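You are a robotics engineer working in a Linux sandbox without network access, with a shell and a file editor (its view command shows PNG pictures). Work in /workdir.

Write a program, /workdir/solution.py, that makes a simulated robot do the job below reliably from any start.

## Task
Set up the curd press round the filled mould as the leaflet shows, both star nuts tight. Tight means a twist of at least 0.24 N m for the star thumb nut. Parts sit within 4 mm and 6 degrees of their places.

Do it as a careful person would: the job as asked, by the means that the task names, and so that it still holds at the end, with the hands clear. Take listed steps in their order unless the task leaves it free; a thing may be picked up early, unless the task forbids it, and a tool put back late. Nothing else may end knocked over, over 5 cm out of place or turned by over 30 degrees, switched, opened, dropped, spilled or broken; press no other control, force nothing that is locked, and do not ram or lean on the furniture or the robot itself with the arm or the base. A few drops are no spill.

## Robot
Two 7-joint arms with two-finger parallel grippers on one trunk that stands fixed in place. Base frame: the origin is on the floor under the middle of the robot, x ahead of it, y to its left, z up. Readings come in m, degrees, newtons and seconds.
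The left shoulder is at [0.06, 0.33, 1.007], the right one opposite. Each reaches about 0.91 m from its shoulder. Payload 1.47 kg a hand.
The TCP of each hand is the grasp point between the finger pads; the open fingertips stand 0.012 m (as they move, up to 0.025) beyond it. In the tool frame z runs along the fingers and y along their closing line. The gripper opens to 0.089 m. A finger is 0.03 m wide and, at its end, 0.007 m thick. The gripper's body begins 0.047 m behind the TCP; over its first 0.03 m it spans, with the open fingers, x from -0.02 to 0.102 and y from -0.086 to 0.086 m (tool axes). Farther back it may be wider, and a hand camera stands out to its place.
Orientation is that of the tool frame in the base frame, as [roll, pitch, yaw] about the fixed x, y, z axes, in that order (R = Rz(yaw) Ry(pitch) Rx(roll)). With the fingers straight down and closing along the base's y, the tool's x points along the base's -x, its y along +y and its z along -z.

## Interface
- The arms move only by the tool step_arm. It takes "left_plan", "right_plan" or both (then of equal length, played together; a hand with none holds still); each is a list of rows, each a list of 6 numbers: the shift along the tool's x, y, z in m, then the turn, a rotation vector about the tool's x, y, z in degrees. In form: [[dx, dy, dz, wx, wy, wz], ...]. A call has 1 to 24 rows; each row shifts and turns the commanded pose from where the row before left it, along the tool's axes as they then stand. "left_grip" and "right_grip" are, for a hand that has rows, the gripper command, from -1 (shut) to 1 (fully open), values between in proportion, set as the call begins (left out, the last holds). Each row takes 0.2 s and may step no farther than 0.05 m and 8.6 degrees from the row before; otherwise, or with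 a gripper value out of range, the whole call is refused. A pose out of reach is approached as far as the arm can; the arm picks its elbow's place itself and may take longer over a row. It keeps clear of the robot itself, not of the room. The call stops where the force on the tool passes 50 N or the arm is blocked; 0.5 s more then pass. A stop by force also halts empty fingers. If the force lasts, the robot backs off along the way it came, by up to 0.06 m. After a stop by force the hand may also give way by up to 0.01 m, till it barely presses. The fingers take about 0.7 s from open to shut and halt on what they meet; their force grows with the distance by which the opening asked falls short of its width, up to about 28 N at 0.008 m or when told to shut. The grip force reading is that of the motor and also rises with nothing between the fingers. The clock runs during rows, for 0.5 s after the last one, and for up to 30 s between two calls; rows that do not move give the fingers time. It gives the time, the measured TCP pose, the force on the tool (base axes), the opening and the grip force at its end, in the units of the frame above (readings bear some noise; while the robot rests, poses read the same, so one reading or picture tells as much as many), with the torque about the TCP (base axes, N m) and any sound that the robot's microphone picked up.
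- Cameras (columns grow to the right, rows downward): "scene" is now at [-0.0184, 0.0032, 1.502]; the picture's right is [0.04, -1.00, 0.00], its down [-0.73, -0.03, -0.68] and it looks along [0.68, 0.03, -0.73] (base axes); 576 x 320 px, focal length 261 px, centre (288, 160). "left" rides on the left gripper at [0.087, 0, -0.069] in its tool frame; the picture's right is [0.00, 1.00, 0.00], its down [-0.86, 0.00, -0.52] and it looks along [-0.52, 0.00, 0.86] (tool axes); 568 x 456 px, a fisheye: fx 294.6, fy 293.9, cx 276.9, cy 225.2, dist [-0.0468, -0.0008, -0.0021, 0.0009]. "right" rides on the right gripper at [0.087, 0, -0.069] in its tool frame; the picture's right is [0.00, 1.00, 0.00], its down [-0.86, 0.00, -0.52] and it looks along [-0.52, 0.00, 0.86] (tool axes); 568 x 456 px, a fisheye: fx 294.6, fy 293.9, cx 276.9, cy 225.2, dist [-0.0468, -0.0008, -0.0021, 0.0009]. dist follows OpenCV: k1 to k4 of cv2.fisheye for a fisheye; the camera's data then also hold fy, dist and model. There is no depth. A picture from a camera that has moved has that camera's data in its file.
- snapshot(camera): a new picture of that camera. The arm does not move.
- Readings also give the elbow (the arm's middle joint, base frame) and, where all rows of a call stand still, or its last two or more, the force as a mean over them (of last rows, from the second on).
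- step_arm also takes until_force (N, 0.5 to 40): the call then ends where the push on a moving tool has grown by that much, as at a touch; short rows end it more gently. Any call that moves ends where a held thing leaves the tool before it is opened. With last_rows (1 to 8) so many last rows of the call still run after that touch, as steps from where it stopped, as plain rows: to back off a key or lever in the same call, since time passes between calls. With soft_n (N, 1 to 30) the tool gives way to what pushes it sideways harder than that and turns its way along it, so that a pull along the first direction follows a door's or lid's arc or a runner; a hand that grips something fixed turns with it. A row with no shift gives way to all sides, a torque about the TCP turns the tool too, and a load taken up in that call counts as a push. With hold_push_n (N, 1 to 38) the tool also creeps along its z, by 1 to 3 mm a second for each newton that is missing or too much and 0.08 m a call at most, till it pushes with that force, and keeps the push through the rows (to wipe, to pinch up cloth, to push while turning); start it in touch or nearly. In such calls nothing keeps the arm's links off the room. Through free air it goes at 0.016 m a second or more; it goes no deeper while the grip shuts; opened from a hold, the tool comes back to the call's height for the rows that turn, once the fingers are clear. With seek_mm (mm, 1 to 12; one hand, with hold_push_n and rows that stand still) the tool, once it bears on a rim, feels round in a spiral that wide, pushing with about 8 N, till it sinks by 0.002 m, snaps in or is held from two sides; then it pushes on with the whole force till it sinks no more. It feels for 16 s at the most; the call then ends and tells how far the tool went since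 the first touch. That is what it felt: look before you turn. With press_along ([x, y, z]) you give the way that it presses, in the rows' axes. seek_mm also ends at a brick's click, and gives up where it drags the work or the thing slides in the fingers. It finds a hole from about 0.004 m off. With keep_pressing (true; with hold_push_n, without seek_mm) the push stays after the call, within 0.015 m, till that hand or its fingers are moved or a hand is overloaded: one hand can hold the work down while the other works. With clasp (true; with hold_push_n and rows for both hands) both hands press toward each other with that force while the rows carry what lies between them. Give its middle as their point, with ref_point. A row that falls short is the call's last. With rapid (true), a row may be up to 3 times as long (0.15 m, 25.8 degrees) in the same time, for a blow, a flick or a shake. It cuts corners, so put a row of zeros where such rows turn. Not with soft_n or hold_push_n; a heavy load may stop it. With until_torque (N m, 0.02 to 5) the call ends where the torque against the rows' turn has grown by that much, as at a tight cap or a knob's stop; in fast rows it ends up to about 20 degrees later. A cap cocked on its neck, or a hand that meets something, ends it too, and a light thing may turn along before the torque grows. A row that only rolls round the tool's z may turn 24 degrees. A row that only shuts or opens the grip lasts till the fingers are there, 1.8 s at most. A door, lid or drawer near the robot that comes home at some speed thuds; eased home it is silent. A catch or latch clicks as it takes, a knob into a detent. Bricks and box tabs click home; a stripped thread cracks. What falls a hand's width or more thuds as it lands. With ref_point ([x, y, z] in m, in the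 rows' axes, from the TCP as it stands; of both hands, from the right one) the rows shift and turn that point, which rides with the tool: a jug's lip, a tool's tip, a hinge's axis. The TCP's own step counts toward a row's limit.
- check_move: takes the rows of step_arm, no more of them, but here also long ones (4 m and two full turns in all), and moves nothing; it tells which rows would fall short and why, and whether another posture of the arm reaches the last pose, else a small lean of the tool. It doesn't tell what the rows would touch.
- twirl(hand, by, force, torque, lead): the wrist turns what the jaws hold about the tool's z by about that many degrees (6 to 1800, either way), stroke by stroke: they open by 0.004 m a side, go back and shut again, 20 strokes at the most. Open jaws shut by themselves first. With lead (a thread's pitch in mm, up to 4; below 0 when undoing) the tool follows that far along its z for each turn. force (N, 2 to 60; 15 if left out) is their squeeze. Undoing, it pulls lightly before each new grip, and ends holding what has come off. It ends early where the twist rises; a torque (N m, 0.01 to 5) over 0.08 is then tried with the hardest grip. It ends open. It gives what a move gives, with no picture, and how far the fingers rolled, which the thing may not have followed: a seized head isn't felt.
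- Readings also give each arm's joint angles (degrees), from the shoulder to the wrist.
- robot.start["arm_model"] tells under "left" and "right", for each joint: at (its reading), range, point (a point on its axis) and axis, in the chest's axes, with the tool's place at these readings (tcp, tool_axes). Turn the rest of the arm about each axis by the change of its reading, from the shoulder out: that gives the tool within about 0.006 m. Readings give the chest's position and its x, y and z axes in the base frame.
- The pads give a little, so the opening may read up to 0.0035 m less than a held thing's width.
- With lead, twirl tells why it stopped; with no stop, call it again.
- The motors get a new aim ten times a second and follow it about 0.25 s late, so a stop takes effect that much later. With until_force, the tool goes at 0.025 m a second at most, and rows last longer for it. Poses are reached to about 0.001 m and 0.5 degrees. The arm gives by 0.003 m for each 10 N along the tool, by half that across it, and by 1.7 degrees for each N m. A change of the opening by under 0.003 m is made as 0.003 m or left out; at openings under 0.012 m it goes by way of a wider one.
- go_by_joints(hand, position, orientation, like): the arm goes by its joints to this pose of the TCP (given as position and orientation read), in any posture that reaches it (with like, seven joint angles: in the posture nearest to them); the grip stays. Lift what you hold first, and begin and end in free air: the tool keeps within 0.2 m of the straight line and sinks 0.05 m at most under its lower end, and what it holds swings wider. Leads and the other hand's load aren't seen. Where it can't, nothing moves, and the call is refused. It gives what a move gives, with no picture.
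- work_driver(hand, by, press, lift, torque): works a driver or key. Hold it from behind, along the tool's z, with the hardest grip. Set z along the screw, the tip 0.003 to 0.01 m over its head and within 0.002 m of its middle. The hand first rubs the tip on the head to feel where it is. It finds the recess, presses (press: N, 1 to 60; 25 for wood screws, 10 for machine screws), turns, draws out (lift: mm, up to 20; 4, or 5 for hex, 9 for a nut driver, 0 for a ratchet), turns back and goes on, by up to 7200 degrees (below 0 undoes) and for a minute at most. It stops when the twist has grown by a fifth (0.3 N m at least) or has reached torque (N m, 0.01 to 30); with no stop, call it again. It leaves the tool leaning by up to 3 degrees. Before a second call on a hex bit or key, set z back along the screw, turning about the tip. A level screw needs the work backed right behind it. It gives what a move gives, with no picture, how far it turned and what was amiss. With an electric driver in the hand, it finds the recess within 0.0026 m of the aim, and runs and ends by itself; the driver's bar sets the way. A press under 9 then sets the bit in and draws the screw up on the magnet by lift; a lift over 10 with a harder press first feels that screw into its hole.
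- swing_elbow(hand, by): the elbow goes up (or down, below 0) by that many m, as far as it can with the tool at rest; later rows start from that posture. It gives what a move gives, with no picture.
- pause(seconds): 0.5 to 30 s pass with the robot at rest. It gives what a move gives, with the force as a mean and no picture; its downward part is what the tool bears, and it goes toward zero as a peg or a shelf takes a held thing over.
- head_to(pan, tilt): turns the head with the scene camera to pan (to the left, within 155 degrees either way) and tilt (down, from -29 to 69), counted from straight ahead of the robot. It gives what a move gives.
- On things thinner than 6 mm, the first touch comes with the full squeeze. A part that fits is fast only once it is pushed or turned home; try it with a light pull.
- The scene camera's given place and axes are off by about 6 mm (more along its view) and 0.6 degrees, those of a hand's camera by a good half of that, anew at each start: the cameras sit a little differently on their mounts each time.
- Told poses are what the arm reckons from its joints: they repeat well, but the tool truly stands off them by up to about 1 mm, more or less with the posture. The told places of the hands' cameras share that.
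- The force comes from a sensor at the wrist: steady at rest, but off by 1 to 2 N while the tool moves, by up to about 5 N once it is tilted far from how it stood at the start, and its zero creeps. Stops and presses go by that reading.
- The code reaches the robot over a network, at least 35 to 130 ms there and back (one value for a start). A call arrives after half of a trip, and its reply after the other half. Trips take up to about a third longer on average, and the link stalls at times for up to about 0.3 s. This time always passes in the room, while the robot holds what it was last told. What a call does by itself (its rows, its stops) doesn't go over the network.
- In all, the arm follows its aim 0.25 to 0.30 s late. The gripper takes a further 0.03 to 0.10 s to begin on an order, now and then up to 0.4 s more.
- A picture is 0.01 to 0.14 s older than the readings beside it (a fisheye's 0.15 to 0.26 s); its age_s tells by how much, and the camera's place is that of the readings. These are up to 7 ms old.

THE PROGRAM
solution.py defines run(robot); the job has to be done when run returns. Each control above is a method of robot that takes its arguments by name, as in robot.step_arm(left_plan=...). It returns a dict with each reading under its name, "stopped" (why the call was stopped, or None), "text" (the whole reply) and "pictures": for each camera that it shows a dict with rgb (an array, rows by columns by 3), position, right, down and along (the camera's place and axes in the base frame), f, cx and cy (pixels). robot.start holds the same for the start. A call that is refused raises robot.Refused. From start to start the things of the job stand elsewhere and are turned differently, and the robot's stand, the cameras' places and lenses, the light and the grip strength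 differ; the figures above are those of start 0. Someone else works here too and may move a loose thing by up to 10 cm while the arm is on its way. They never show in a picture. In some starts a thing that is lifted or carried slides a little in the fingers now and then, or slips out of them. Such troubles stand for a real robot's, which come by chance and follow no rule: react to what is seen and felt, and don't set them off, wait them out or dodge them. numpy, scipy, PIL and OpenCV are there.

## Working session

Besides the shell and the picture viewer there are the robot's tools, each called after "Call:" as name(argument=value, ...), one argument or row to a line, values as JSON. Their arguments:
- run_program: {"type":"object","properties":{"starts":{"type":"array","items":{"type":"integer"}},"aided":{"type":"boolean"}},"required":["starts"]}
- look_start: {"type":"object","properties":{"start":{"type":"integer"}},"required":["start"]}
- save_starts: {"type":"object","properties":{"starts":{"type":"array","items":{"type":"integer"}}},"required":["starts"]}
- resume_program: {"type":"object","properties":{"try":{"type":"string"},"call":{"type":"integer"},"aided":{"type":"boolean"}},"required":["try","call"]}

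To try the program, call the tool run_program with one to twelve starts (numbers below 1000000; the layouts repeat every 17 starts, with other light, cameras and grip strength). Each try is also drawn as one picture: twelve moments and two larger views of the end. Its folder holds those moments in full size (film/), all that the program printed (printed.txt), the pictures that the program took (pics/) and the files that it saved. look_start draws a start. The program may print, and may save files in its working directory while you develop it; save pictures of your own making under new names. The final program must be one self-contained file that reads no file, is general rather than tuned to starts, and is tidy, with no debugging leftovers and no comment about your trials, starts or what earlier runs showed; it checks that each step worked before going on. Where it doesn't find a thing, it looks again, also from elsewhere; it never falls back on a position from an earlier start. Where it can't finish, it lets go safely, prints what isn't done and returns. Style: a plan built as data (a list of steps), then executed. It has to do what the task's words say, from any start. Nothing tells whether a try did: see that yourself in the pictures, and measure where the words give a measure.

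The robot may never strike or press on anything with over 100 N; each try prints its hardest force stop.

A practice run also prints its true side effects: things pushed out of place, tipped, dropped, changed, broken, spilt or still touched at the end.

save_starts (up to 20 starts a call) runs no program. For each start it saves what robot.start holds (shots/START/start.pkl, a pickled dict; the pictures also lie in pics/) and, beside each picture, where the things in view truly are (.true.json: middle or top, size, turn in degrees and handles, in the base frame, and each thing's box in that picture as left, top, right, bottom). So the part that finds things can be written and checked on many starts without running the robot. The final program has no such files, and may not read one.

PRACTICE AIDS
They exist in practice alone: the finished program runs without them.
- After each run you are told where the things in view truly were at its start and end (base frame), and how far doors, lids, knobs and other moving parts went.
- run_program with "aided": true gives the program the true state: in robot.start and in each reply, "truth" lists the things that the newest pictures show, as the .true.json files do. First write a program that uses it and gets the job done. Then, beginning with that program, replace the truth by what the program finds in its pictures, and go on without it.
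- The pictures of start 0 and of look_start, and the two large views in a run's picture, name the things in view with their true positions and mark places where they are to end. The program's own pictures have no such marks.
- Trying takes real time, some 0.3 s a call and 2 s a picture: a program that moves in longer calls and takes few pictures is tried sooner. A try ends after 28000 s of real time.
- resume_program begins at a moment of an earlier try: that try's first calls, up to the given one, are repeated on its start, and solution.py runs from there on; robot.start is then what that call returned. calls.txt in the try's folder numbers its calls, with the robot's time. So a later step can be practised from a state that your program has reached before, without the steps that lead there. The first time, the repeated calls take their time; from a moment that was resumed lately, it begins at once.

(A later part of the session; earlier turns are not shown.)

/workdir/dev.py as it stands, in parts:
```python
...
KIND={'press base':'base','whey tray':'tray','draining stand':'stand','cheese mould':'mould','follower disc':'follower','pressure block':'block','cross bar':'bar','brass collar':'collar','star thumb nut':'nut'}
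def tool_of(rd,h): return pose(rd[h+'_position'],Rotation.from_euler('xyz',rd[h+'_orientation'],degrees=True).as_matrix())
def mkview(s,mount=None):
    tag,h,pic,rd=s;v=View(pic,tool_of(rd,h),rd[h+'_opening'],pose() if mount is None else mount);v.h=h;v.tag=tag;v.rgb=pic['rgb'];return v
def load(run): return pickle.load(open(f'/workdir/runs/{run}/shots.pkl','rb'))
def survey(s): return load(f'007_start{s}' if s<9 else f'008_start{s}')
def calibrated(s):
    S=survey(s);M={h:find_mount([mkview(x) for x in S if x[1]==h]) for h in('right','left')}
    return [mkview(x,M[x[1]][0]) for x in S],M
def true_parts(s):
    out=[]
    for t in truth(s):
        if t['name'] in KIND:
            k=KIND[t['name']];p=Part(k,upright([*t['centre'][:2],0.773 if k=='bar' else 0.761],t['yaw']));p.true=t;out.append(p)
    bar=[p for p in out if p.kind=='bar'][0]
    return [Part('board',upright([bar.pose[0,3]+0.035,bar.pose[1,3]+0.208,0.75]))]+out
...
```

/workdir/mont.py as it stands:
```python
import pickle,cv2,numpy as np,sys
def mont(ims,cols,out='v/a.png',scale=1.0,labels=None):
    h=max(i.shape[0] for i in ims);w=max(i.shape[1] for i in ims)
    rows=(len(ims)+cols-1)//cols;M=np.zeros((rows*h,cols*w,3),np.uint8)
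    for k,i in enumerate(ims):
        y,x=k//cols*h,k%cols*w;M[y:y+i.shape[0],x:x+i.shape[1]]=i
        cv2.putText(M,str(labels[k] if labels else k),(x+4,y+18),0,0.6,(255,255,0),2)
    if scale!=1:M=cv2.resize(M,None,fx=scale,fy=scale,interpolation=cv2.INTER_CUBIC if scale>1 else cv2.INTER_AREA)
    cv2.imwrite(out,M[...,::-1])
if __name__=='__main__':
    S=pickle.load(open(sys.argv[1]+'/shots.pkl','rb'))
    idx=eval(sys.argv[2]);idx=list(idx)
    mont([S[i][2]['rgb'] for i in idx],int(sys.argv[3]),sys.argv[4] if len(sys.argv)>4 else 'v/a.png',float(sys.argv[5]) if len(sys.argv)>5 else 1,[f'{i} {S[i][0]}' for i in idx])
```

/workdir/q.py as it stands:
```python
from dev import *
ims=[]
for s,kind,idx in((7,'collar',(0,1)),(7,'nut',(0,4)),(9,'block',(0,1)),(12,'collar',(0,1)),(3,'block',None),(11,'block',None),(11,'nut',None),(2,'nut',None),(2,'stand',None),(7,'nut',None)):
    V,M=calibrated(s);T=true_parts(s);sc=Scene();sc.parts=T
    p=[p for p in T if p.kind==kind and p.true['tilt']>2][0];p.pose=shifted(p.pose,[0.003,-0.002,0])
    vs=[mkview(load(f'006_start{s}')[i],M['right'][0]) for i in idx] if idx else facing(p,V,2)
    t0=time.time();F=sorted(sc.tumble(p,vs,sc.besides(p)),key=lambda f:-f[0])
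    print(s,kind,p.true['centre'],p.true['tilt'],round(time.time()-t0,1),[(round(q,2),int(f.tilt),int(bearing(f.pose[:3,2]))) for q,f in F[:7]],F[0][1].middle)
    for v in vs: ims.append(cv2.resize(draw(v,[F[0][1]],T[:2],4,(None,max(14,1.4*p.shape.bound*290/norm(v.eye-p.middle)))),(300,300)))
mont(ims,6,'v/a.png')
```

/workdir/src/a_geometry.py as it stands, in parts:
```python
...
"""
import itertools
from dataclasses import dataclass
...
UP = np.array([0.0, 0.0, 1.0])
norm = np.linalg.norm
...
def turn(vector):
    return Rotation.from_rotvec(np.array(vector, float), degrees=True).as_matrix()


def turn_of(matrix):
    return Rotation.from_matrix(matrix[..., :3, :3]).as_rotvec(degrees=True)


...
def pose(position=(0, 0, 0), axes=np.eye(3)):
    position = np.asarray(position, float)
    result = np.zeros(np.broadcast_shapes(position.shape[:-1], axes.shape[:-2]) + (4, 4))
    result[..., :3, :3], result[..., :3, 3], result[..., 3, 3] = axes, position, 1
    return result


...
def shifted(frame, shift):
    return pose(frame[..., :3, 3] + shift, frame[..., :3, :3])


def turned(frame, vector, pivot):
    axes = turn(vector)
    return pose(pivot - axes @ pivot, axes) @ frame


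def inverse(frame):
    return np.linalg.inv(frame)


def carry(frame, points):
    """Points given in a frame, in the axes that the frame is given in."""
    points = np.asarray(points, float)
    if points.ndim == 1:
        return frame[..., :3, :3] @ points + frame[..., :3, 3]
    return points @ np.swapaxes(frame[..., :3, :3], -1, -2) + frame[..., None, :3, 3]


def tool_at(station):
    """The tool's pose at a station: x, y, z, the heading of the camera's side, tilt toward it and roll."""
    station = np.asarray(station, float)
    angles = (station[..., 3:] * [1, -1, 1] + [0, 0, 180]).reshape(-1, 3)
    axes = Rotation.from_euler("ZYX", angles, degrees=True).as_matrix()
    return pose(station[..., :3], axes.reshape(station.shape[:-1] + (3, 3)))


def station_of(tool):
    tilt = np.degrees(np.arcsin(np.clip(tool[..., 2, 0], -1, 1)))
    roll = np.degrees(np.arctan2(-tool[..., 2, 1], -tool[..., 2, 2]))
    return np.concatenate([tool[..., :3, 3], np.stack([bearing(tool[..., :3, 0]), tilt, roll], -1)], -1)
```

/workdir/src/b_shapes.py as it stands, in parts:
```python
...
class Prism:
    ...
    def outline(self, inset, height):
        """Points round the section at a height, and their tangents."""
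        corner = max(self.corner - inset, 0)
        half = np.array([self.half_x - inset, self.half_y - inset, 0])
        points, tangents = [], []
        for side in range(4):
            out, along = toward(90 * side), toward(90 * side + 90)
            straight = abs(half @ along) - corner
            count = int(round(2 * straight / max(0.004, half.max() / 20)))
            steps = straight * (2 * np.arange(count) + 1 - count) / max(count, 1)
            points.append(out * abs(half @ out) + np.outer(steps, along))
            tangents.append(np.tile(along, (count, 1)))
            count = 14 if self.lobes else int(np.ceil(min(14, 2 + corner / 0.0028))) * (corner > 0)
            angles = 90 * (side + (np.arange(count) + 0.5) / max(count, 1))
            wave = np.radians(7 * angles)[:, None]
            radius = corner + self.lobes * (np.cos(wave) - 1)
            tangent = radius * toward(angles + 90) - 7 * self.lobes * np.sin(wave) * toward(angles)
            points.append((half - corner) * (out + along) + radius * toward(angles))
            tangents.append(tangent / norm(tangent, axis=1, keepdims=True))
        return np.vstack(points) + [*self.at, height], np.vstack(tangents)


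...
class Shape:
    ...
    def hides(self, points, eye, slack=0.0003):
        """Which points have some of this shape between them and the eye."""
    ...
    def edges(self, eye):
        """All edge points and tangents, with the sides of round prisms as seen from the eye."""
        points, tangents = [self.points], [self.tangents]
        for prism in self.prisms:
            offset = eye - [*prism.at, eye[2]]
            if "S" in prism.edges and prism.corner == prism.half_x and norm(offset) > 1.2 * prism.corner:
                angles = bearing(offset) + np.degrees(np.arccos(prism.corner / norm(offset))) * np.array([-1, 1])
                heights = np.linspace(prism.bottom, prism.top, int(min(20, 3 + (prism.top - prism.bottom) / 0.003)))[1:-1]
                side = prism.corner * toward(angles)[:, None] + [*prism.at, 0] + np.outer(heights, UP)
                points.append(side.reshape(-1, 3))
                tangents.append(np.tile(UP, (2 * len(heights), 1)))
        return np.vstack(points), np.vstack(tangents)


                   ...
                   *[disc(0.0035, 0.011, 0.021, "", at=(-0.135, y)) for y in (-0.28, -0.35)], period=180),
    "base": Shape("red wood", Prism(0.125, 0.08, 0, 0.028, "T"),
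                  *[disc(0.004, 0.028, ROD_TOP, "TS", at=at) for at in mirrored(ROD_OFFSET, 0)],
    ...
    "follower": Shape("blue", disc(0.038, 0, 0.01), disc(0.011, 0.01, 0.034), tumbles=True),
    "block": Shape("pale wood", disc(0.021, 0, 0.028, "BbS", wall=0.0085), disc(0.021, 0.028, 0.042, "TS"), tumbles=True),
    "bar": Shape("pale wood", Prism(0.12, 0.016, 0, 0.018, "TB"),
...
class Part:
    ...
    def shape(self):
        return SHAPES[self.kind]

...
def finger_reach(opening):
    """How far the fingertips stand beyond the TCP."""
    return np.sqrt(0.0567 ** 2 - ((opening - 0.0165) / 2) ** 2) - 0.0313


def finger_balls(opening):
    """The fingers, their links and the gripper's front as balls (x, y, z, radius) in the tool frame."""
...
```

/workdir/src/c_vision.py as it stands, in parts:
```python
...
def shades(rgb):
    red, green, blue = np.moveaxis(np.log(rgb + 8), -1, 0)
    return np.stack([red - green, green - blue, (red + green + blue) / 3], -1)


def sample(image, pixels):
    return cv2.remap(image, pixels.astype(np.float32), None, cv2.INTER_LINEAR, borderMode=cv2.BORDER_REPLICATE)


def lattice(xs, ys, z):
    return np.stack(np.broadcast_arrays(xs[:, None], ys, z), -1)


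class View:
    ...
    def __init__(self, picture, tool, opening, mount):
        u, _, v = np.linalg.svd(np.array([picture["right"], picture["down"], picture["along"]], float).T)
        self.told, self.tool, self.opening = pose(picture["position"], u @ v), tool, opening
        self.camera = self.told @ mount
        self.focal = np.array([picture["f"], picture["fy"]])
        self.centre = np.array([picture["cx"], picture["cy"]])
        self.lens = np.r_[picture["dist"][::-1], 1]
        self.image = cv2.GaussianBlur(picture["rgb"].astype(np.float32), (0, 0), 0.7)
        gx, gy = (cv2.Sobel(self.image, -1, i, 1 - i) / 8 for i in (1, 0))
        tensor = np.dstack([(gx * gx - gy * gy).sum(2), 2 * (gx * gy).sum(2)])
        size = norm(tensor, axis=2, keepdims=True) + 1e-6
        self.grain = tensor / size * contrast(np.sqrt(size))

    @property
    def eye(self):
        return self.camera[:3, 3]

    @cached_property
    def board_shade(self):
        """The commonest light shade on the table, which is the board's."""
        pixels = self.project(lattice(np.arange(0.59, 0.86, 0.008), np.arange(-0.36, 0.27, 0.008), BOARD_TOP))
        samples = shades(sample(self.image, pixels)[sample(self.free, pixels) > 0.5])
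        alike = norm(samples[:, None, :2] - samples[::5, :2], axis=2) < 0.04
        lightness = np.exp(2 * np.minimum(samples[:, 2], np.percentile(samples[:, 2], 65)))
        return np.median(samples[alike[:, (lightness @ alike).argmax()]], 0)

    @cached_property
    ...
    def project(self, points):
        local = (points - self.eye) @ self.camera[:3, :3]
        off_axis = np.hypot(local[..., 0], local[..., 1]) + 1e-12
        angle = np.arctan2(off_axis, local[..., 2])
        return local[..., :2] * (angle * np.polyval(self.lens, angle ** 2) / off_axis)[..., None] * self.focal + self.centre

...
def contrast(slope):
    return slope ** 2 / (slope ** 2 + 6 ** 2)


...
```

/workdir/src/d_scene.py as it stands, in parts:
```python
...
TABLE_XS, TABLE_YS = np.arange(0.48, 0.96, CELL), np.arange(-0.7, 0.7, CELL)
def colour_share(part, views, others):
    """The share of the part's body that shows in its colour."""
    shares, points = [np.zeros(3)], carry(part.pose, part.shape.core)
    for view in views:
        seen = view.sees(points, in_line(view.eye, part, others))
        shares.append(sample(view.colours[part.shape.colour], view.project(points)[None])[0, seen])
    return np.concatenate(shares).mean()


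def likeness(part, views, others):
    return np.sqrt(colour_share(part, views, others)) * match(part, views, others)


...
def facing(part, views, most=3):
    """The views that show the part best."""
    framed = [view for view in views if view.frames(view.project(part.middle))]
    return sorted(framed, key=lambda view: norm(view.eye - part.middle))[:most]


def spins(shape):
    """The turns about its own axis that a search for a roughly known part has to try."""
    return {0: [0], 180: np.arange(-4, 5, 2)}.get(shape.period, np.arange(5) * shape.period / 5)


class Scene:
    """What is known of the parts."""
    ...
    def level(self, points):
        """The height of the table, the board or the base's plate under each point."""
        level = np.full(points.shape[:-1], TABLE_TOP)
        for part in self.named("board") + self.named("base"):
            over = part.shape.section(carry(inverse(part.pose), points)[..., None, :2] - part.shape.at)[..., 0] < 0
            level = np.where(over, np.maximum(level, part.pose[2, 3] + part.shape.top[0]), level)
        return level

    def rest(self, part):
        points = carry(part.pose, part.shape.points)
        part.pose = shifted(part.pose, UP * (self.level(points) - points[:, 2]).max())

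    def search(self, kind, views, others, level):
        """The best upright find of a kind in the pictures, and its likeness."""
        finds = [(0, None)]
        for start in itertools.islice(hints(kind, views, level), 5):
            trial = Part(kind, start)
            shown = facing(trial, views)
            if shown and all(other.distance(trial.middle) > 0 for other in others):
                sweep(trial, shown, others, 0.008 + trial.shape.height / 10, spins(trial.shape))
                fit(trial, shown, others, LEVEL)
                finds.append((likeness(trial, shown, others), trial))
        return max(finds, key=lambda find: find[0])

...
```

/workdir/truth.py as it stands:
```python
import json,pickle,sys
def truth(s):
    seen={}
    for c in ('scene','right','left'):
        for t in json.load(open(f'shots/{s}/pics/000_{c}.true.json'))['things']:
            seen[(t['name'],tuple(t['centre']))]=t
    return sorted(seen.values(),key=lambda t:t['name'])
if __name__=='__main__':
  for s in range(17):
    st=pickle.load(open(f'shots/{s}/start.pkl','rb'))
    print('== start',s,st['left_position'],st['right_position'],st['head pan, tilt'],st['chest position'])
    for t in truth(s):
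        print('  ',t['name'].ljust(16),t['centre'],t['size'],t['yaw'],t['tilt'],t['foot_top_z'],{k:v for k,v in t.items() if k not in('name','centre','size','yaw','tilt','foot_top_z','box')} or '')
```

View /workdir/v/a.png

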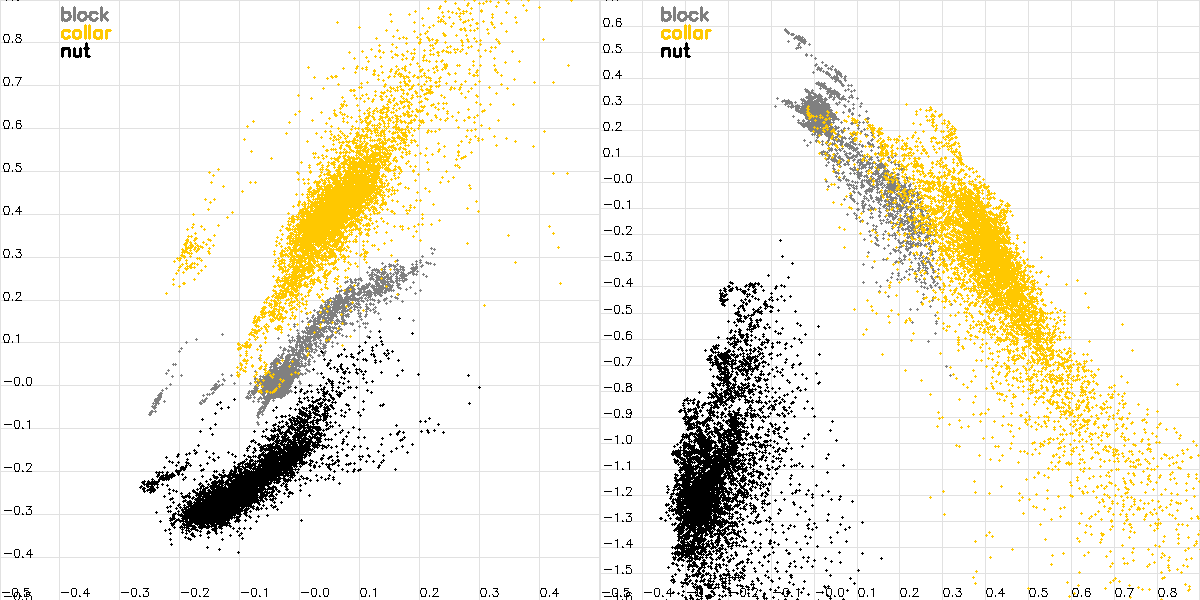

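```bash
cd /workdir && python3 - <<'E'
p='src/c_vision.py';s=open(p).read()
i=s.index('    @cached_property\n    def board_shade');j=s.index('    @cached_property\n    def colours')
s=s[:i]+'''    def balance(self, points, former):
        """Takes the commonest light shade at the points as the board's, or the former one if few of them show."""
        pixels = self.project(points)[None]
        samples = shades(sample(self.image, pixels)[sample(self.free, pixels) > 0.5])
        self.board_shade = former
        if len(samples) > 60:
            alike = norm(samples[:, None, :2] - samples[::5, :2], axis=2) < 0.04
            lightness = np.exp(2 * np.minimum(samples[:, 2], np.percentile(samples[:, 2], 65)))
            self.board_shade = np.median(samples[alike[:, (lightness @ alike).argmax()]], 0)
        return self.board_shade

'''+s[j:]
s=s.replace("        self.grain = tensor / size * contrast(np.sqrt(size))\n","        self.grain = tensor / size * contrast(np.sqrt(size))\n        self.board_shade = None\n")
open(p,'w').write(s)
p='src/d_scene.py';s=open(p).read()
s=s.replace('''    def rest(self''','''    def bare_board(self):
        """Points where the board's own colour is to be seen; till it is found, the middle of the table's front."""
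        points = lattice(TABLE_XS[::3], TABLE_YS[::3], BOARD_TOP).reshape(-1, 3)
        if self.parts:
            return points[np.abs(self.level(points) - BOARD_TOP) < 0.003]
        return points[(np.abs(points[:, :2] - [0.725, -0.045]) < [0.135, 0.315]).all(1)]

    def rest(self''')
open(p,'w').write(s)
p='dev.py';s=open(p).read()
s=s.replace("def mkview(s,mount=None):","def mkview(s,mount=None,sc=None):").replace("v.rgb=pic['rgb'];return v","v.rgb=pic['rgb'];v.balance((sc or Scene()).bare_board(),np.float32([.16,.26,5]));return v")
open(p,'w').write(s)
E
sed -i "s/M\['right'\]\[0\]) for i in idx/M['right'][0],sc) for i in idx/; s/(round(q,2),/(round(float(q),2),/" q.py; python3 q.py
```

```text
7 collar [0.576, -0.426, 0.761] 39 0.8 [(0.45, 138, 93), (0.44, 40, -88), (0.42, 137, 73), (0.41, 42, -108), (0.36, 142, 82), (0.35, 37, -97), (0.34, 118, -35)] [ 0.5748 -0.4256  0.7607]
7 nut [0.693, -0.424, 0.765] 44 2.5 [(0.43, 43, -88), (0.24, 136, 96), (0.22, 120, 94), (0.22, 135, 80), (0.22, 120, -89), (0.22, 31, -88), (0.21, 165, 80)] [ 0.6916 -0.4235  0.7631]
9 block [0.67, -0.554, 0.771] 90 1.4 [(0.51, 91, 81), (0.45, 86, -92), (0.39, 101, 89), (0.34, 102, -92), (0.32, 76, 88), (0.31, 76, -90), (0.31, 91, -106)] [ 0.6707 -0.5541  0.7723]
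12 collar [0.563, -0.428, 0.759] 90 0.8 [(0.49, 89, 90), (0.42, 84, 89), (0.41, 95, -90), (0.41, 87, 84), (0.35, 79, 178), (0.35, 100, -1), (0.34, 88, -91)] [ 0.5657 -0.4263  0.761 ]
3 block [0.606, -0.431, 0.777] 22 0.9 [(0.68, 20, -89), (0.65, 22, -87), (0.62, 10, 69), (0.54, 165, 91), (0.54, 158, 92), (0.53, 5, -7), (0.53, 6, -24)] [ 0.606  -0.4288  0.7751]
11 block [0.761, -0.508, 0.771] 90 0.8 [(0.71, 90, 91), (0.71, 90, 91), (0.71, 90, -88), (0.68, 94, -87), (0.68, 85, -87), (0.67, 86, 91), (0.61, 99, 91)] [ 0.7617 -0.5069  0.7706]
11 nut [0.629, -0.476, 0.761] 16 1.7 [(0.56, 11, -127), (0.55, 9, -86), (0.54, 179, -162), (0.54, 13, -104), (0.53, 8, -96), (0.52, 19, -99), (0.48, 21, -114)] [ 0.63   -0.4752  0.7606]
2 nut [0.607, -0.426, 0.761] 16 1.6 [(0.63, 12, -106), (0.63, 13, -100), (0.63, 10, -123), (0.63, 13, -95), (0.63, 12, -108), (0.62, 13, -92), (0.56, 3, 84)] [ 0.6092 -0.4269  0.7632]
2 stand [0.711, 0.379, 0.771] 13 1.2 [(0.83, 166, -91), (0.8, 12, 88), (0.73, 164, -122), (0.68, 3, 161), (0.63, 178, -162), (0.59, 147, -91), (0.56, 31, 90)] [0.7104 0.3793 0.7694]
7 nut [0.693, -0.424, 0.765] 44 1.8 [(0.55, 48, -88), (0.55, 47, -89), (0.55, 48, -87), (0.44, 131, 91), (0.44, 131, 90), (0.31, 90, -91), (0.31, 159, 92)] [ 0.6927 -0.4233  0.7626]
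```

View /workdir/v/a.png

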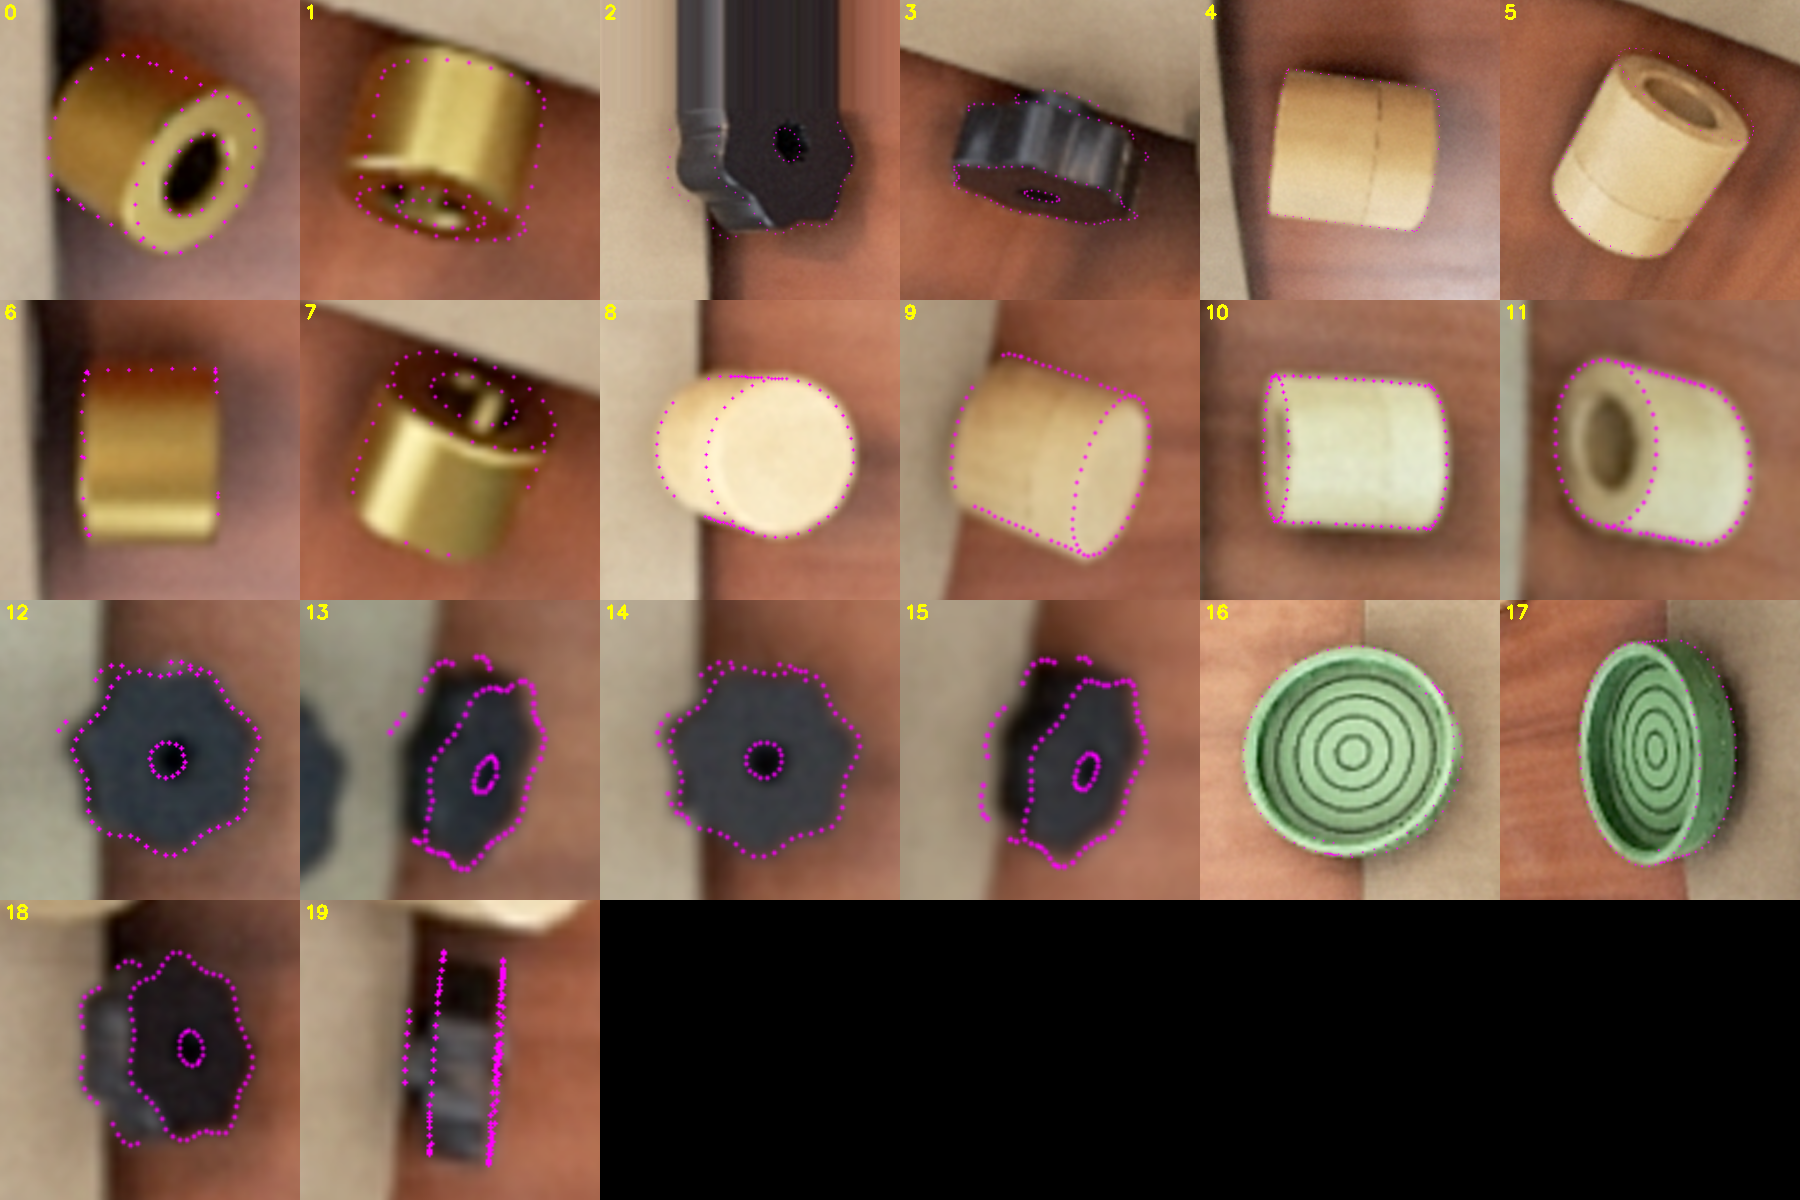

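```bash
cd /workdir && cat > src/c_vision.py <<'E'
# ---------------------------------------------------------------- pictures and outline fitting

# Mean and spread of log(red / green), log(green / blue) and log brightness, measured from the board's own.
COLOURS = {
    "buff": [((0, 0, -0.05), (0.04, 0.04, 0.15))],
    "red wood": [((0.22, 0.04, -0.3), (0.11, 0.08, 0.3))],
    "pale wood": [((-0.05, 0.01, 0.3), (0.05, 0.04, 0.12)), ((0.01, 0.11, 0.08), (0.04, 0.05, 0.13)),
                  ((0.11, 0.22, -0.17), (0.05, 0.04, 0.15))],
    "brass": [((0.04, 0.38, -0.2), (0.08, 0.11, 0.3)), ((0.18, 0.68, -0.95), (0.1, 0.18, 0.35))],
    "green": [((-0.35, 0.08, -0.1), (0.09, 0.09, 0.3))],
    "blue": [((-0.47, -0.47, -0.05), (0.13, 0.11, 0.3))],
    "black": [((-0.11, -0.22, -1.1), (0.08, 0.09, 0.35))],
    "white": [((-0.13, -0.21, 0.3), (0.04, 0.07, 0.25))],
}

# How far a fit may be expected to shift (x, y, z) and turn (about x, y, z) a part.
LEVEL = (0.01, 0.01, 0, 0, 0, 5)
FREE = (0.01, 0.01, 0.004, 10, 10, 10)


def shades(rgb):
    red, green, blue = np.moveaxis(np.log(rgb + 8), -1, 0)
    return np.stack([red - green, green - blue, (red + green + blue) / 3], -1)


def sample(image, pixels):
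    return cv2.remap(image, pixels.astype(np.float32), None, cv2.INTER_LINEAR, borderMode=cv2.BORDER_REPLICATE)


def contrast(slope):
    return slope ** 2 / (slope ** 2 + 6 ** 2)


class View:
    """A hand camera's picture, with the camera's pose put right by the correction of its mount."""

    def __init__(self, picture, tool, opening, mount):
        u, _, v = np.linalg.svd(np.array([picture["right"], picture["down"], picture["along"]], float).T)
        self.told, self.tool, self.opening = pose(picture["position"], u @ v), tool, opening
        self.camera = self.told @ mount
        self.focal = np.array([picture["f"], picture["fy"]])
        self.centre = np.array([picture["cx"], picture["cy"]])
        self.lens = np.r_[picture["dist"][::-1], 1]
        self.image = cv2.GaussianBlur(picture["rgb"].astype(np.float32), (0, 0), 0.7)
        self.board_shade = None

    @property
    def eye(self):
        return self.camera[:3, 3]

    @cached_property
    def grain(self):
        """The edges' strength and doubled direction at each pixel."""
        gx, gy = (cv2.Sobel(self.image, -1, i, 1 - i) / 8 for i in (1, 0))
        tensor = np.dstack([(gx * gx - gy * gy).sum(2), 2 * (gx * gy).sum(2)])
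        size = norm(tensor, axis=2, keepdims=True) + 1e-6
        return tensor / size * contrast(np.sqrt(size))

    @cached_property
    def colours(self):
        """For each colour, how likely each pixel is to have it."""
        picture = shades(self.image) - self.board_shade
        odds = {name: sum(np.exp(-(((picture - mean) / spread) ** 2).sum(2) / 2) / np.sqrt(spread.prod())
                          for mean, spread in np.float32(variants)) for name, variants in COLOURS.items()}
        total = sum(odds.values()) + 1e-4
        return {name: share / total for name, share in odds.items()}

    @cached_property
    def free(self):
        """The pixels that the hand leaves free."""
        rows, columns = np.indices(self.image.shape[:2])
        mask = self.frames(np.dstack([columns, rows])).astype(np.float32)
        balls = finger_balls(self.opening)
        centres = carry(self.tool, balls[:, :3])
        for pixel, size in zip(self.project(centres), (balls[:, 3] + 0.003) / norm(centres - self.eye, axis=1)):
            cv2.circle(mask, [int(value) for value in pixel], int(1.1 * size * self.focal[0]), 0, -1)
        return mask

    def balance(self, points, former):
        """Takes the commonest light shade at the points as the board's, or the former one if few of them show."""
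        pixels = self.project(points)[None]
        samples = shades(sample(self.image, pixels)[sample(self.free, pixels) > 0.5])
        self.board_shade = former
        if len(samples) > 60:
            alike = norm(samples[:, None, :2] - samples[::5, :2], axis=2) < 0.04
            lightness = np.exp(2 * np.minimum(samples[:, 2], np.percentile(samples[:, 2], 65)))
            self.board_shade = np.median(samples[alike[:, (lightness @ alike).argmax()]], 0)
        return self.board_shade

    def project(self, points):
        local = (points - self.eye) @ self.camera[:3, :3]
        off_axis = np.hypot(local[..., 0], local[..., 1]) + 1e-12
        angle = np.arctan2(off_axis, local[..., 2])
        scale = angle * np.polyval(self.lens, angle ** 2) / off_axis
        return local[..., :2] * scale[..., None] * self.focal + self.centre

    def frames(self, pixels):
        inside = (pixels > 5) & (pixels < [self.image.shape[1] - 6, self.centre[1] + 0.5 * self.focal[1]])
        return inside.all(-1) & (norm(pixels - self.centre, axis=-1) < 0.95 * self.focal[0])

    def sees(self, points, parts):
        """Which points are in the picture and hidden neither by the hand nor by a part."""
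        seen = self.frames(self.project(points))
        balls, ray = finger_balls(self.opening), points - self.eye
        centres, length = carry(self.tool, balls[:, :3]) - self.eye, norm(ray, axis=1, keepdims=True)
        along = ray @ centres.T / length
        passes = (centres ** 2).sum(1) - along ** 2 < (balls[:, 3] + 0.0015) ** 2
        seen &= ~(passes & (along < length + 0.002)).any(1)
        for part in parts:
            back = inverse(part.pose)
            seen &= ~part.shape.hides(carry(back, points), carry(back, self.eye))
        return seen

    def screens(self, part, others):
        """The parts that may stand between the eye and a part."""
        ray = self.eye - part.middle
        for other in others:
            offset = other.middle - part.middle
            gap = norm(offset - ray * np.clip(offset @ ray / (ray @ ray), 0, 1))
            if other is not part and gap < part.shape.bound + other.shape.bound:
                yield other

    def outline(self, part, others):
        """The points and tangents of the part's visible edges."""
        points, tangents = part.shape.edges(carry(inverse(part.pose), self.eye))
        points, tangents = carry(part.pose, points), tangents @ part.pose[:3, :3].T
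        seen = self.sees(points, [part, *self.screens(part, others)])
        return points[seen], tangents[seen]

    def trace(self, points, tangents):
        """Pixels of edge points, the edges' normals and lengths there, and how the pixels move with the points."""
        pixels = self.project(points)
        flow = (self.project(points[:, None] + 1e-5 * np.eye(3)) - pixels[:, None]) / 1e-5
        along = np.einsum("ni,nij->nj", tangents, flow)
        lengths = norm(along, axis=1).clip(1e-9)
        return pixels, along[:, ::-1] * [1, -1] / lengths[:, None], lengths, flow

    def agreement(self, pixels, normals):
        """How much of an edge with that normal the picture has at each pixel, from -1 to 1."""
        spot = np.clip(np.rint(pixels).astype(int), 0, np.array(self.image.shape[1::-1]) - 1)
        grain = self.grain[spot[..., 1], spot[..., 0]]
        return grain[..., 0] * (normals[:, 0] ** 2 - normals[:, 1] ** 2) + grain[..., 1] * 2 * normals.prod(1)

    def nearest_edges(self, pixels, normals, reach):
        """Distance along each normal to the likeliest edge within reach, and that edge's weight."""
        steps = np.arange(-2 * reach - 2, 2 * reach + 3) / 2
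        line = pixels[:, None] + steps[:, None] * normals[:, None]
        aside = 0.8 * normals[:, None, ::-1] * [1, -1]
        slope = norm(np.gradient(sample(self.image, line + aside) + sample(self.image, line - aside), axis=1), axis=2)
        before, here, after = slope[:, :-2], slope[:, 1:-1], slope[:, 2:]
        worth = ((here >= before) & (here > after)) * np.sqrt(here) * np.exp(-(steps[1:-1] / reach) ** 2)
        best = np.arange(len(pixels)), worth.argmax(1)
        fine = (before - after)[best] / np.minimum((before - 2 * here + after)[best], -1e-6) / 4
        return steps[1:-1][best[1]] + fine.clip(-0.5, 0.5), contrast(here[best]) * (worth[best] > 0)

    def equations(self, points, tangents, pivot, reach):
        """Weighted linear equations for the shift, and the turn about pivot, that put the points on edges."""
        if not len(points):
            return np.zeros((0, 7))
        pixels, normals, lengths, flow = self.trace(points, tangents)
        miss, weight = self.nearest_edges(pixels, normals, reach)
        pull = np.einsum("nij,nj->ni", flow, normals)
        weight = np.sqrt(weight * np.minimum(lengths / 4, 1) / (1 + (3 * miss / reach) ** 2))
        return np.c_[pull, np.radians(np.cross(points - pivot, pull)), miss] * weight[:, None]


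def solve(equations, moved, freedom):
    """The least squares step, given how far the unknowns have moved already and how far they may."""
    a, b = equations[:, :-1] * freedom, equations[:, -1]
    return freedom * np.linalg.solve(a.T @ a + np.eye(len(freedom)), a.T @ b - moved / np.maximum(freedom, 1e-12))


def nudged(frame, step, pivot):
    return shifted(turned(frame, step[3:], pivot), step[:3])


def match(part, views, others):
    """How well the part's outline agrees with the pictures (0 to 1), and for how many pixels it runs there."""
    total, length = 0, 15
    for view in views:
        pixels, normals, lengths, _ = view.trace(*view.outline(part, others))
        total, length = total + view.agreement(pixels, normals) @ lengths, length + lengths.sum()
    return total / length, length


def sweep(part, views, others, reach, yaws=(0,), stride=1.3):
    """Moves the part to the best of all level shifts within reach and of the given turns about its axis."""
    step = min(norm(view.eye - part.middle) / view.focal[0] for view in views) * stride
    line = np.arange(-int(reach / step), int(reach / step) + 1) * step
    shifts = lattice(line, line, 0).reshape(-1, 3)
    shifts = shifts[norm(shifts, axis=1) <= reach]
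    best = -np.inf, part.pose
    for yaw in yaws:
        trial = Part(part.kind, turned(part.pose, yaw * part.pose[:3, 2], part.middle))
        total, length = -norm(shifts, axis=1), 15
        for view in views:
            points, tangents = view.outline(trial, [other for other in others if other is not part])
            every = 1 + len(points) // 120
            pixels, normals, lengths, flow = view.trace(points[::every], tangents[::every] * every)
            total += view.agreement(pixels + np.tensordot(shifts, flow, (1, 1)), normals) @ lengths
            length += lengths.sum()
        if total.max() / length > best[0]:
            best = total.max() / length, shifted(trial.pose, shifts[total.argmax()])
    part.pose = best[1]
    return best[0]


def fit(parts, views, others, freedom, reaches=(4, 3, 3, 2, 2)):
    """Refines the pose of parts that move as one."""
    moved, freedom = np.zeros(6), np.array(freedom)
    for reach in reaches:
        pivot = parts[0].middle
        equations = [view.equations(*view.outline(part, others), pivot, reach) for view in views for part in parts]
        step = solve(np.vstack(equations), moved, freedom)
        for part in parts:
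            part.pose = nudged(part.pose, step, pivot)
        moved += step


def finger_outline(view):
    """Points and tangents of the open fingers' outline as their own camera sees it."""
    half, tip = view.opening / 2, finger_reach(view.opening)
    lines = [((0.015, half + 0.007, tip - 0.006), (0.015, half + 0.007, tip - 0.03), 16),
             ((0.0135, half + 0.003, tip - 0.0008), (0.0135, half + 0.006, tip - 0.0008), 4),
             ((0.009, half, tip - 0.001), (-0.009, half, tip - 0.001), 12),
             ((-0.014, half, tip - 0.006), (-0.014, half, tip - 0.028), 12)]
    points = np.vstack([np.linspace(*line) for line in lines])
    tangents = np.vstack([np.tile(np.subtract(b, a) / n, (n, 1)) for a, b, n in lines])
    points, tangents = (np.vstack([rows, rows * [1, -1, 1]]) for rows in (points, tangents))
    return carry(view.tool, points), tangents @ view.tool[:3, :3].T


def spot_fingers(views):
    """A view that shows the dark fingers clearly, with the camera shifted so that they are where it shows them."""
    clear = copy.copy(views[0])
    clear.image = np.max([view.image for view in views], 0)
    points, tangents = finger_outline(clear)
    across, along = np.arange(-0.012, 0.0121, 0.0008), np.arange(-0.018, 0.0181, 0.0012)
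    shifts = np.array(list(itertools.product(across, across, along))) @ clear.camera[:3, :3].T
    normals = clear.trace(points, tangents)[1]
    scores = [clear.agreement(clear.project(points - chunk[:, None]), normals).mean(1) for chunk in np.array_split(shifts, 30)]
    clear.camera = shifted(clear.camera, shifts[np.concatenate(scores).argmax()])
    return clear


def calibrate(fingers, views, parts):
    """The correction of a camera's mount that fits its pictures to the fingers and to parts that lie level."""
    parts = [copy.copy(part) for part in parts]
    mount = inverse(fingers.told) @ fingers.camera
    freedom = np.r_[0.01, 0.01, 0.01, [0.5 if parts else 0.1] * 2, 0.4, np.tile(LEVEL, len(parts))]
    moved = np.zeros(len(freedom))
    for reach in (4, 4, 3, 3, 2, 2):
        blocks = []
        for view, index in [(fingers, -1), *itertools.product(views, range(len(parts)))]:
            view.camera = view.told @ mount
            outline = finger_outline(view) if index < 0 else view.outline(parts[index], parts)
            rows = view.equations(*outline, view.eye, reach) * (3 if index < 0 else 1)
            block = np.zeros((len(rows), len(freedom) + 1))
            block[:, :6], block[:, -1] = -rows[:, :6] @ np.kron(np.eye(2), view.camera[:3, :3]), rows[:, 6]
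            if index >= 0:
                rows[:, 3:6] += np.radians(np.cross(view.eye - parts[index].middle, rows[:, :3]))
                block[:, 6 * index + 6:6 * index + 12] = rows[:, :6]
            blocks.append(block)
        step = solve(np.vstack(blocks), moved, freedom)
        mount, moved = mount @ pose(step[:3], turn(step[3:6])), moved + step
        for part, own in zip(parts, step[6:].reshape(-1, 6)):
            part.pose = nudged(part.pose, own, part.middle)
    for view in (fingers, *views):
        view.camera = view.told @ mount
    return mount


E
python3 - <<'E'
p='src/a_geometry.py';s=open(p).read()
s=s.replace('import itertools','import copy\nimport itertools')
s=s.replace('def tool_at(','def lattice(xs, ys, z):\n    return np.stack(np.broadcast_arrays(xs[:, None], ys, z), -1)\n\n\ndef tool_at(')
open(p,'w').write(s)
p='src/b_shapes.py';s=open(p).read()
s=s.replace('"""Points round the section at a height, and their tangents."""','"""Points round the section at a height, and tangents as long as the points\' spacing."""')
s=s.replace('tangents.append(np.tile(along, (count, 1)))','tangents.append(np.tile(along * 2 * straight / max(count, 1), (count, 1)))')
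s=s.replace('tangents.append(tangent / norm(tangent, axis=1, keepdims=True))','tangents.append(tangent * np.pi / 2 / max(count, 1))')
s=s.replace('tangents.append(np.tile(UP, (2 * len(heights), 1)))','tangents.append(np.tile(UP * (heights[0] - prism.bottom), (2 * len(heights), 1)))')
open(p,'w').write(s)
p='src/d_scene.py';s=open(p).read()
s=s.replace('in_line(view.eye, part, others)','view.screens(part, others)').replace('* match(part, views, others)','* match(part, views, others)[0]').replace('fit(trial,','fit([trial],')
open(p,'w').write(s)
p='dev.py';s=open(p).read()
i=s.index('def calibrated');j=s.index('def true_parts')
s=s[:i]+'''def calibrated(s,joint=True,cache={}):
    import os
    S=survey(s);f=f'/workdir/cal/{s}_{joint}.pkl'
    if os.path.exists(f): M=pickle.load(open(f,'rb'))
    else:
        M={};V=[mkview(x) for x in S];F={}
        for h in('right','left'): vs=[v for v in V if v.h==h];F[h]=spot_fingers(vs);M[h]=(calibrate(F[h],vs,[]),0)
        if joint:
            P=[p for p in true_parts(s) if p.kind=='board' or p.true['tilt']<2]
            for p in P: vs=facing(p,V);sweep(p,vs,P,0.006,spins(p.shape));fit([p],vs,P,LEVEL)
            for h in F: M[h]=(calibrate(F[h],[v for v in V if v.h==h],[p for p in P if p.kind in CAL]),0)
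        os.makedirs('/workdir/cal',exist_ok=True);pickle.dump(M,open(f,'wb'))
    return [mkview(x,M[x[1]][0]) for x in S],M
CAL=('board','base','bar','mould','tray','follower')
'''+s[j:]
open(p,'w').write(s)
E
cat > q.py <<'E'
from dev import *
for joint in(False,True):
  ERR={};R=[]
  for s in range(17):
    V,M=calibrated(s,joint);P=true_parts(s);R+=[np.r_[M[h][0][:3,3]*1e3,turn_of(M[h][0])] for h in M]
    for p in P:
        if p.kind!='board' and p.true['tilt']>2: continue
        vs=facing(p,[v for v in V if v.h==('left' if p.kind in('tray','stand','mould') else 'right')],2)
        p0=p.pose.copy();sweep(p,vs,P,0.006,spins(p.shape));fit([p],vs,P,LEVEL)
        ERR.setdefault(p.kind,[]).append([*(p.pose-p0)[:2,3]*1e3,turn_of(p.pose@inverse(p0))[2],match(p,vs,P)[0]])
  print('mount',np.mean(R,0).round(2),np.std(R,0).round(2))
  for k,e in ERR.items(): e=np.array(e);print(k,'mean',e.mean(0).round(2),'sd',e.std(0).round(2),'max',abs(e).max(0).round(2),'minmatch',e[:,3].min().round(2))
E
time python3 q.py
```

```text
mount [ 0.33  0.64  1.45 -0.   -0.03  0.14] [2.69 2.07 3.84 0.04 0.04 0.24]
board mean [-0.07  1.44 -0.08  0.88] sd [2.   1.97 0.2  0.04] max [6.15 3.86 0.5  0.94] minmatch 0.75
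collar mean [ 0.25  0.8  -0.    0.63] sd [1.3  1.37 0.   0.05] max [3.62 2.84 0.   0.83] minmatch 0.56
mould mean [ 0.25 -0.36 -0.    0.85] sd [0.87 1.   0.   0.04] max [1.88 2.36 0.   0.91] minmatch 0.78
bar mean [-0.34  0.62 -0.14  0.9 ] sd [1.39 1.26 0.15 0.02] max [4.08 3.31 0.43 0.96] minmatch 0.88
stand mean [0.35 0.03 0.   0.85] sd [1.05 1.36 0.   0.02] max [1.6  2.55 0.   0.89] minmatch 0.82
follower mean [-0.28  0.72  0.    0.82] sd [1.4  1.17 0.   0.01] max [3.84 3.17 0.   0.84] minmatch 0.79
base mean [-0.13  0.   -0.14  0.61] sd [1.31 1.46 0.57 0.05] max [3.38 3.4  1.81 0.74] minmatch 0.52
block mean [-0.59  0.61  0.    0.82] sd [1.6  1.11 0.   0.03] max [4.35 2.42 0.   0.87] minmatch 0.77
nut mean [-0.04  0.6  39.63  0.73] sd [1.48 1.23 0.56 0.05] max [ 3.64  3.13 41.33  0.8 ] minmatch 0.61
tray mean [ 0.71  0.58 -0.31  0.79] sd [0.95 1.19 0.49 0.03] max [2.61 3.28 1.4  0.85] minmatch 0.73
mount [-0.08  0.94  1.14  0.14  0.12 -0.02] [2.44 1.99 3.85 0.26 0.31 0.23]
board mean [ 0.58  2.38 -0.02  0.9 ] sd [0.84 1.06 0.1  0.02] max [1.97 5.08 0.22 0.93] minmatch 0.85
collar mean [ 0.82  1.3  -0.    0.63] sd [1.01 0.87 0.   0.05] max [2.8  3.4  0.   0.81] minmatch 0.52
mould mean [ 0.65 -0.96 -0.    0.85] sd [0.44 0.7  0.   0.04] max [1.46 2.21 0.   0.91] minmatch 0.76
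bar mean [ 0.29  1.18 -0.07  0.9 ] sd [0.95 0.96 0.08 0.02] max [2.25 3.88 0.21 0.96] minmatch 0.88
stand mean [ 0.64 -1.12  0.    0.86] sd [0.71 0.73 0.   0.02] max [2.17 2.44 0.   0.89] minmatch 0.83
follower mean [0.36 1.48 0.   0.82] sd [0.89 0.9  0.   0.01] max [2.38 4.04 0.   0.84] minmatch 0.79
base mean [0.09 0.69 0.01 0.64] sd [0.68 1.16 0.28 0.06] max [1.22 3.58 0.56 0.78] minmatch 0.54
block mean [-0.02  1.47  0.    0.83] sd [1.07 0.77 0.   0.02] max [2.54 3.33 0.   0.87] minmatch 0.78
nut mean [ 0.66  1.24 39.57  0.74] sd [0.94 0.77 0.39 0.04] max [ 2.64  3.54 40.36  0.81] minmatch 0.66
tray mean [ 1.48 -0.99  0.12  0.79] sd [0.57 0.83 0.52 0.04] max [2.75 3.14 1.94 0.85] minmatch 0.74
real	1m21.328s
user	1m48.297s
sys	0m1.279s
```

```bash
cd /workdir && cat > q.py <<'E'
from dev import *
for r in ('009_start12','011_start12','012_start12','014_start12'):
    S=load(r);print(r,[(i,s[0],s[1][0],np.round(station_of(tool_of(s[3],s[1]))[:5],2).tolist()) for i,s in enumerate(S)])
E
python3 q.py | sed 's/\.0\b//g' | cut -c1-1500; python3 truth.py | awk '/== start 12/,/== start 13/' | cut -c1-100
```

```text
009_start12 [(0, 'tray held', 'l', [0.54, 0.23, 0.84, -90.1, 0.2]), (1, 'tray over', 'l', [0.56, -0.05, 0.83, -96.9, 0.1]), (2, 'tray put', 'l', [0.56, -0.05, 0.85, -96.9, 0.1]), (3, 'stand held', 'l', [0.68, 0.38, 0.85, -90.2, 0.1]), (4, 'stand over', 'l', [0.57, -0.06, 0.84, -97.1, 0.1]), (5, 'stand put', 'l', [0.57, -0.06, 0.86, -97.1, 0.1]), (6, 'mould pre', 'l', [0.72, 0.14, 0.86, -19.9, 14.8]), (7, 'mould held', 'l', [0.72, 0.14, 0.87, -19.9, 14.9]), (8, 'mould over', 'l', [0.62, -0.06, 0.87, -7, 19.9]), (9, 'mould put', 'l', [0.62, -0.06, 0.91, -7, 20]), (10, 'follower held', 'r', [0.72, -0.31, 0.85, -0.1, -0.1]), (11, 'follower over', 'r', [0.62, -0.06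, 0.91, -7.1, 0]), (12, 'follower in', 'r', [0.62, -0.06, 0.87, -7.1, 0]), (13, 'follower put', 'r', [0.62, -0.06, 0.93, -7.1, 0]), (14, 'block held', 'r', [0.73, -0.39, 0.86, 0.1, 0]), (15, 'block over', 'r', [0.62, -0.06, 0.93, -7, 0.1]), (16, 'block in', 'r', [0.62, -0.06, 0.89, -7, 0.1]), (17, 'block put', 'r', [0.62, -0.06, 0.95, -7, 0.2]), (18, 'bar held', 'r', [0.66, -0.23, 0.85, -0.1, 0.2]), (19, 'bar over', 'r', [0.62, -0.06, 0.98, 83, -0]), (20, 'bar in', 'r', [0.62, -0.06, 0.92, 83, -0])]
011_start12 [(0, 'follower held', 'r', [0.67, -0.37, 0.85, 0.1, 0]), (1, 'follower over', 'r', [0.62, -0.06, 0.91, -6.8, -0.1]), (2, 'follower in', 'r', [0.62, -0.06, 0.91, -6.8, 0]), (3, 'follower put', 'r', [0.62, -0.06, 0.93, -7.3, 0.1]), (4, 'block held', 'r', [0.73, -0.39, 0.86, -0.2, 0.1]), (5, 'block over', 'r', [0.62, -0.06, 0.93, -6.7, 0.1]), (6, 'block in', 'r', [0.62, -0.06, 0.92, -6.7, 0.1]), (7, 'block put', 'r', [0.62, -0.06, 0.95, -7.2, 0]), (8, 'bar held', 'r', [0.66, -0.23, 0.85, -0.2, 0]), (9, 'bar over', 'r', [0.62, -0.06, 0.98, 82.8, 0.2]), (10, 'bar in', 'r', [0.62, -0.06, 0.92, 82.9, 0.1]), (11, 'bar put', 'r', [0.62, -0.06, 1, 82.9, 0.1]), (12, 'collar held', 'r', [0.56, -0.37, 0.84, 26.1, -0.3]), (13, 'collar over', 'r', [0.6, -0.16, 0.98, -6.7, 0]), (14, 'collar in', 'r', [0.6, -0.16, 0.97, -6.7, 0])]
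012_start12 [(0, 'collar down', 'r', [0.6, -0.16, 0.94, -6.7, 0.1]), (1, 'collar put', 'r', [0.6, -0.16, 0.99, -6.7, 0.1]), (2, 'nut held', 'r', [0.63, -0.3, 0.84, -44.9, 0.1]), (3, 'nut over', 'r', [0.6, -0.16, 0.98, -7.2, 0.2]), (4, 'nut in', 'r', [0.61, -0.16, 0.98, -7.2, 0.2])]
014_start12 [(0, 'collar pre', 'r', [0.56, -0.44, 0.82, -89.9, -34.7]), (1, 'collar held', 'r', [0.56, -0.44, 0.83, -89.9, -34.8]), (2, 'collar over', 'r', [0.61, 0.03, 0.97, 29.3, 55.2]), (3, 'collar in', 'r', [0.61, 0.03, 0.94, 29.8, 55.3]), (4, 'collar put', 'r', [0.61, 0.03, 1, 29.8, 55.3]), (5, 'nut pre', 'r', [0.58, -0.36, 0.83, 0.1, 40]), (6, 'nut held', 'r', [0.58, -0.36, 0.84, 0.1, 40]), (7, 'nut over', 'r', [0.62, 0.03, 0.98, 29.9, 39.9]), (8, 'nut in', 'r', [0.62, 0.03, 0.97, 30.2, 40])]
== start 12 [0.3834, 0.0821, 1.0769] [0.4076, -0.345, 1.0347] [-2.4, 46.0] [-0.0001, 0.0, 1.007]
   brass collar     [0.563, -0.428, 0.759] [0.018, 0.018, 0.014] 179.0 90 [0.746, 0.772] 
   brass collar     [0.564, -0.371, 0.768] [0.018, 0.018, 0.014] -91.0 0 [0.761, 0.775] 
   cheese mould     [0.717, 0.144, 0.793] [0.085, 0.085, 0.065] 27.0 0 [0.761, 0.826] 
   cross bar        [0.665, -0.228, 0.782] [0.24, 0.032, 0.018] 0.0 0 [0.773, 0.791] 
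   draining stand   [0.73, 0.384, 0.77] [0.099, 0.099, 0.022] 176.0 11 [0.749, 0.791] 
   follower disc    [0.72, -0.305, 0.778] [0.076, 0.076, 0.034] -90.0 0 [0.761, 0.795] 
   press base       [0.617, -0.061, 0.854] [0.25, 0.16, 0.186] -97.0 0 [0.761, 0.947] 
   pressure block   [0.734, -0.395, 0.782] [0.042, 0.042, 0.042] 118.0 0 [0.761, 0.803] 
   star thumb nut   [0.63, -0.3, 0.77] [0.036, 0.036, 0.018] -90.0 0 [0.761, 0.779] 
   star thumb nut   [0.591, -0.358, 0.77] [0.036, 0.036, 0.018] -177.0 0 [0.761, 0.779] 
   whey tray        [0.605, 0.225, 0.769] [0.14, 0.12, 0.016] -90.0 0 [0.761, 0.777] 
== start 13 [0.3889, 0.045, 1.0532] [0.4599, -0.3012, 1.0404] [1.0, 38.0] [0.0, -0.0001, 1.007]
```

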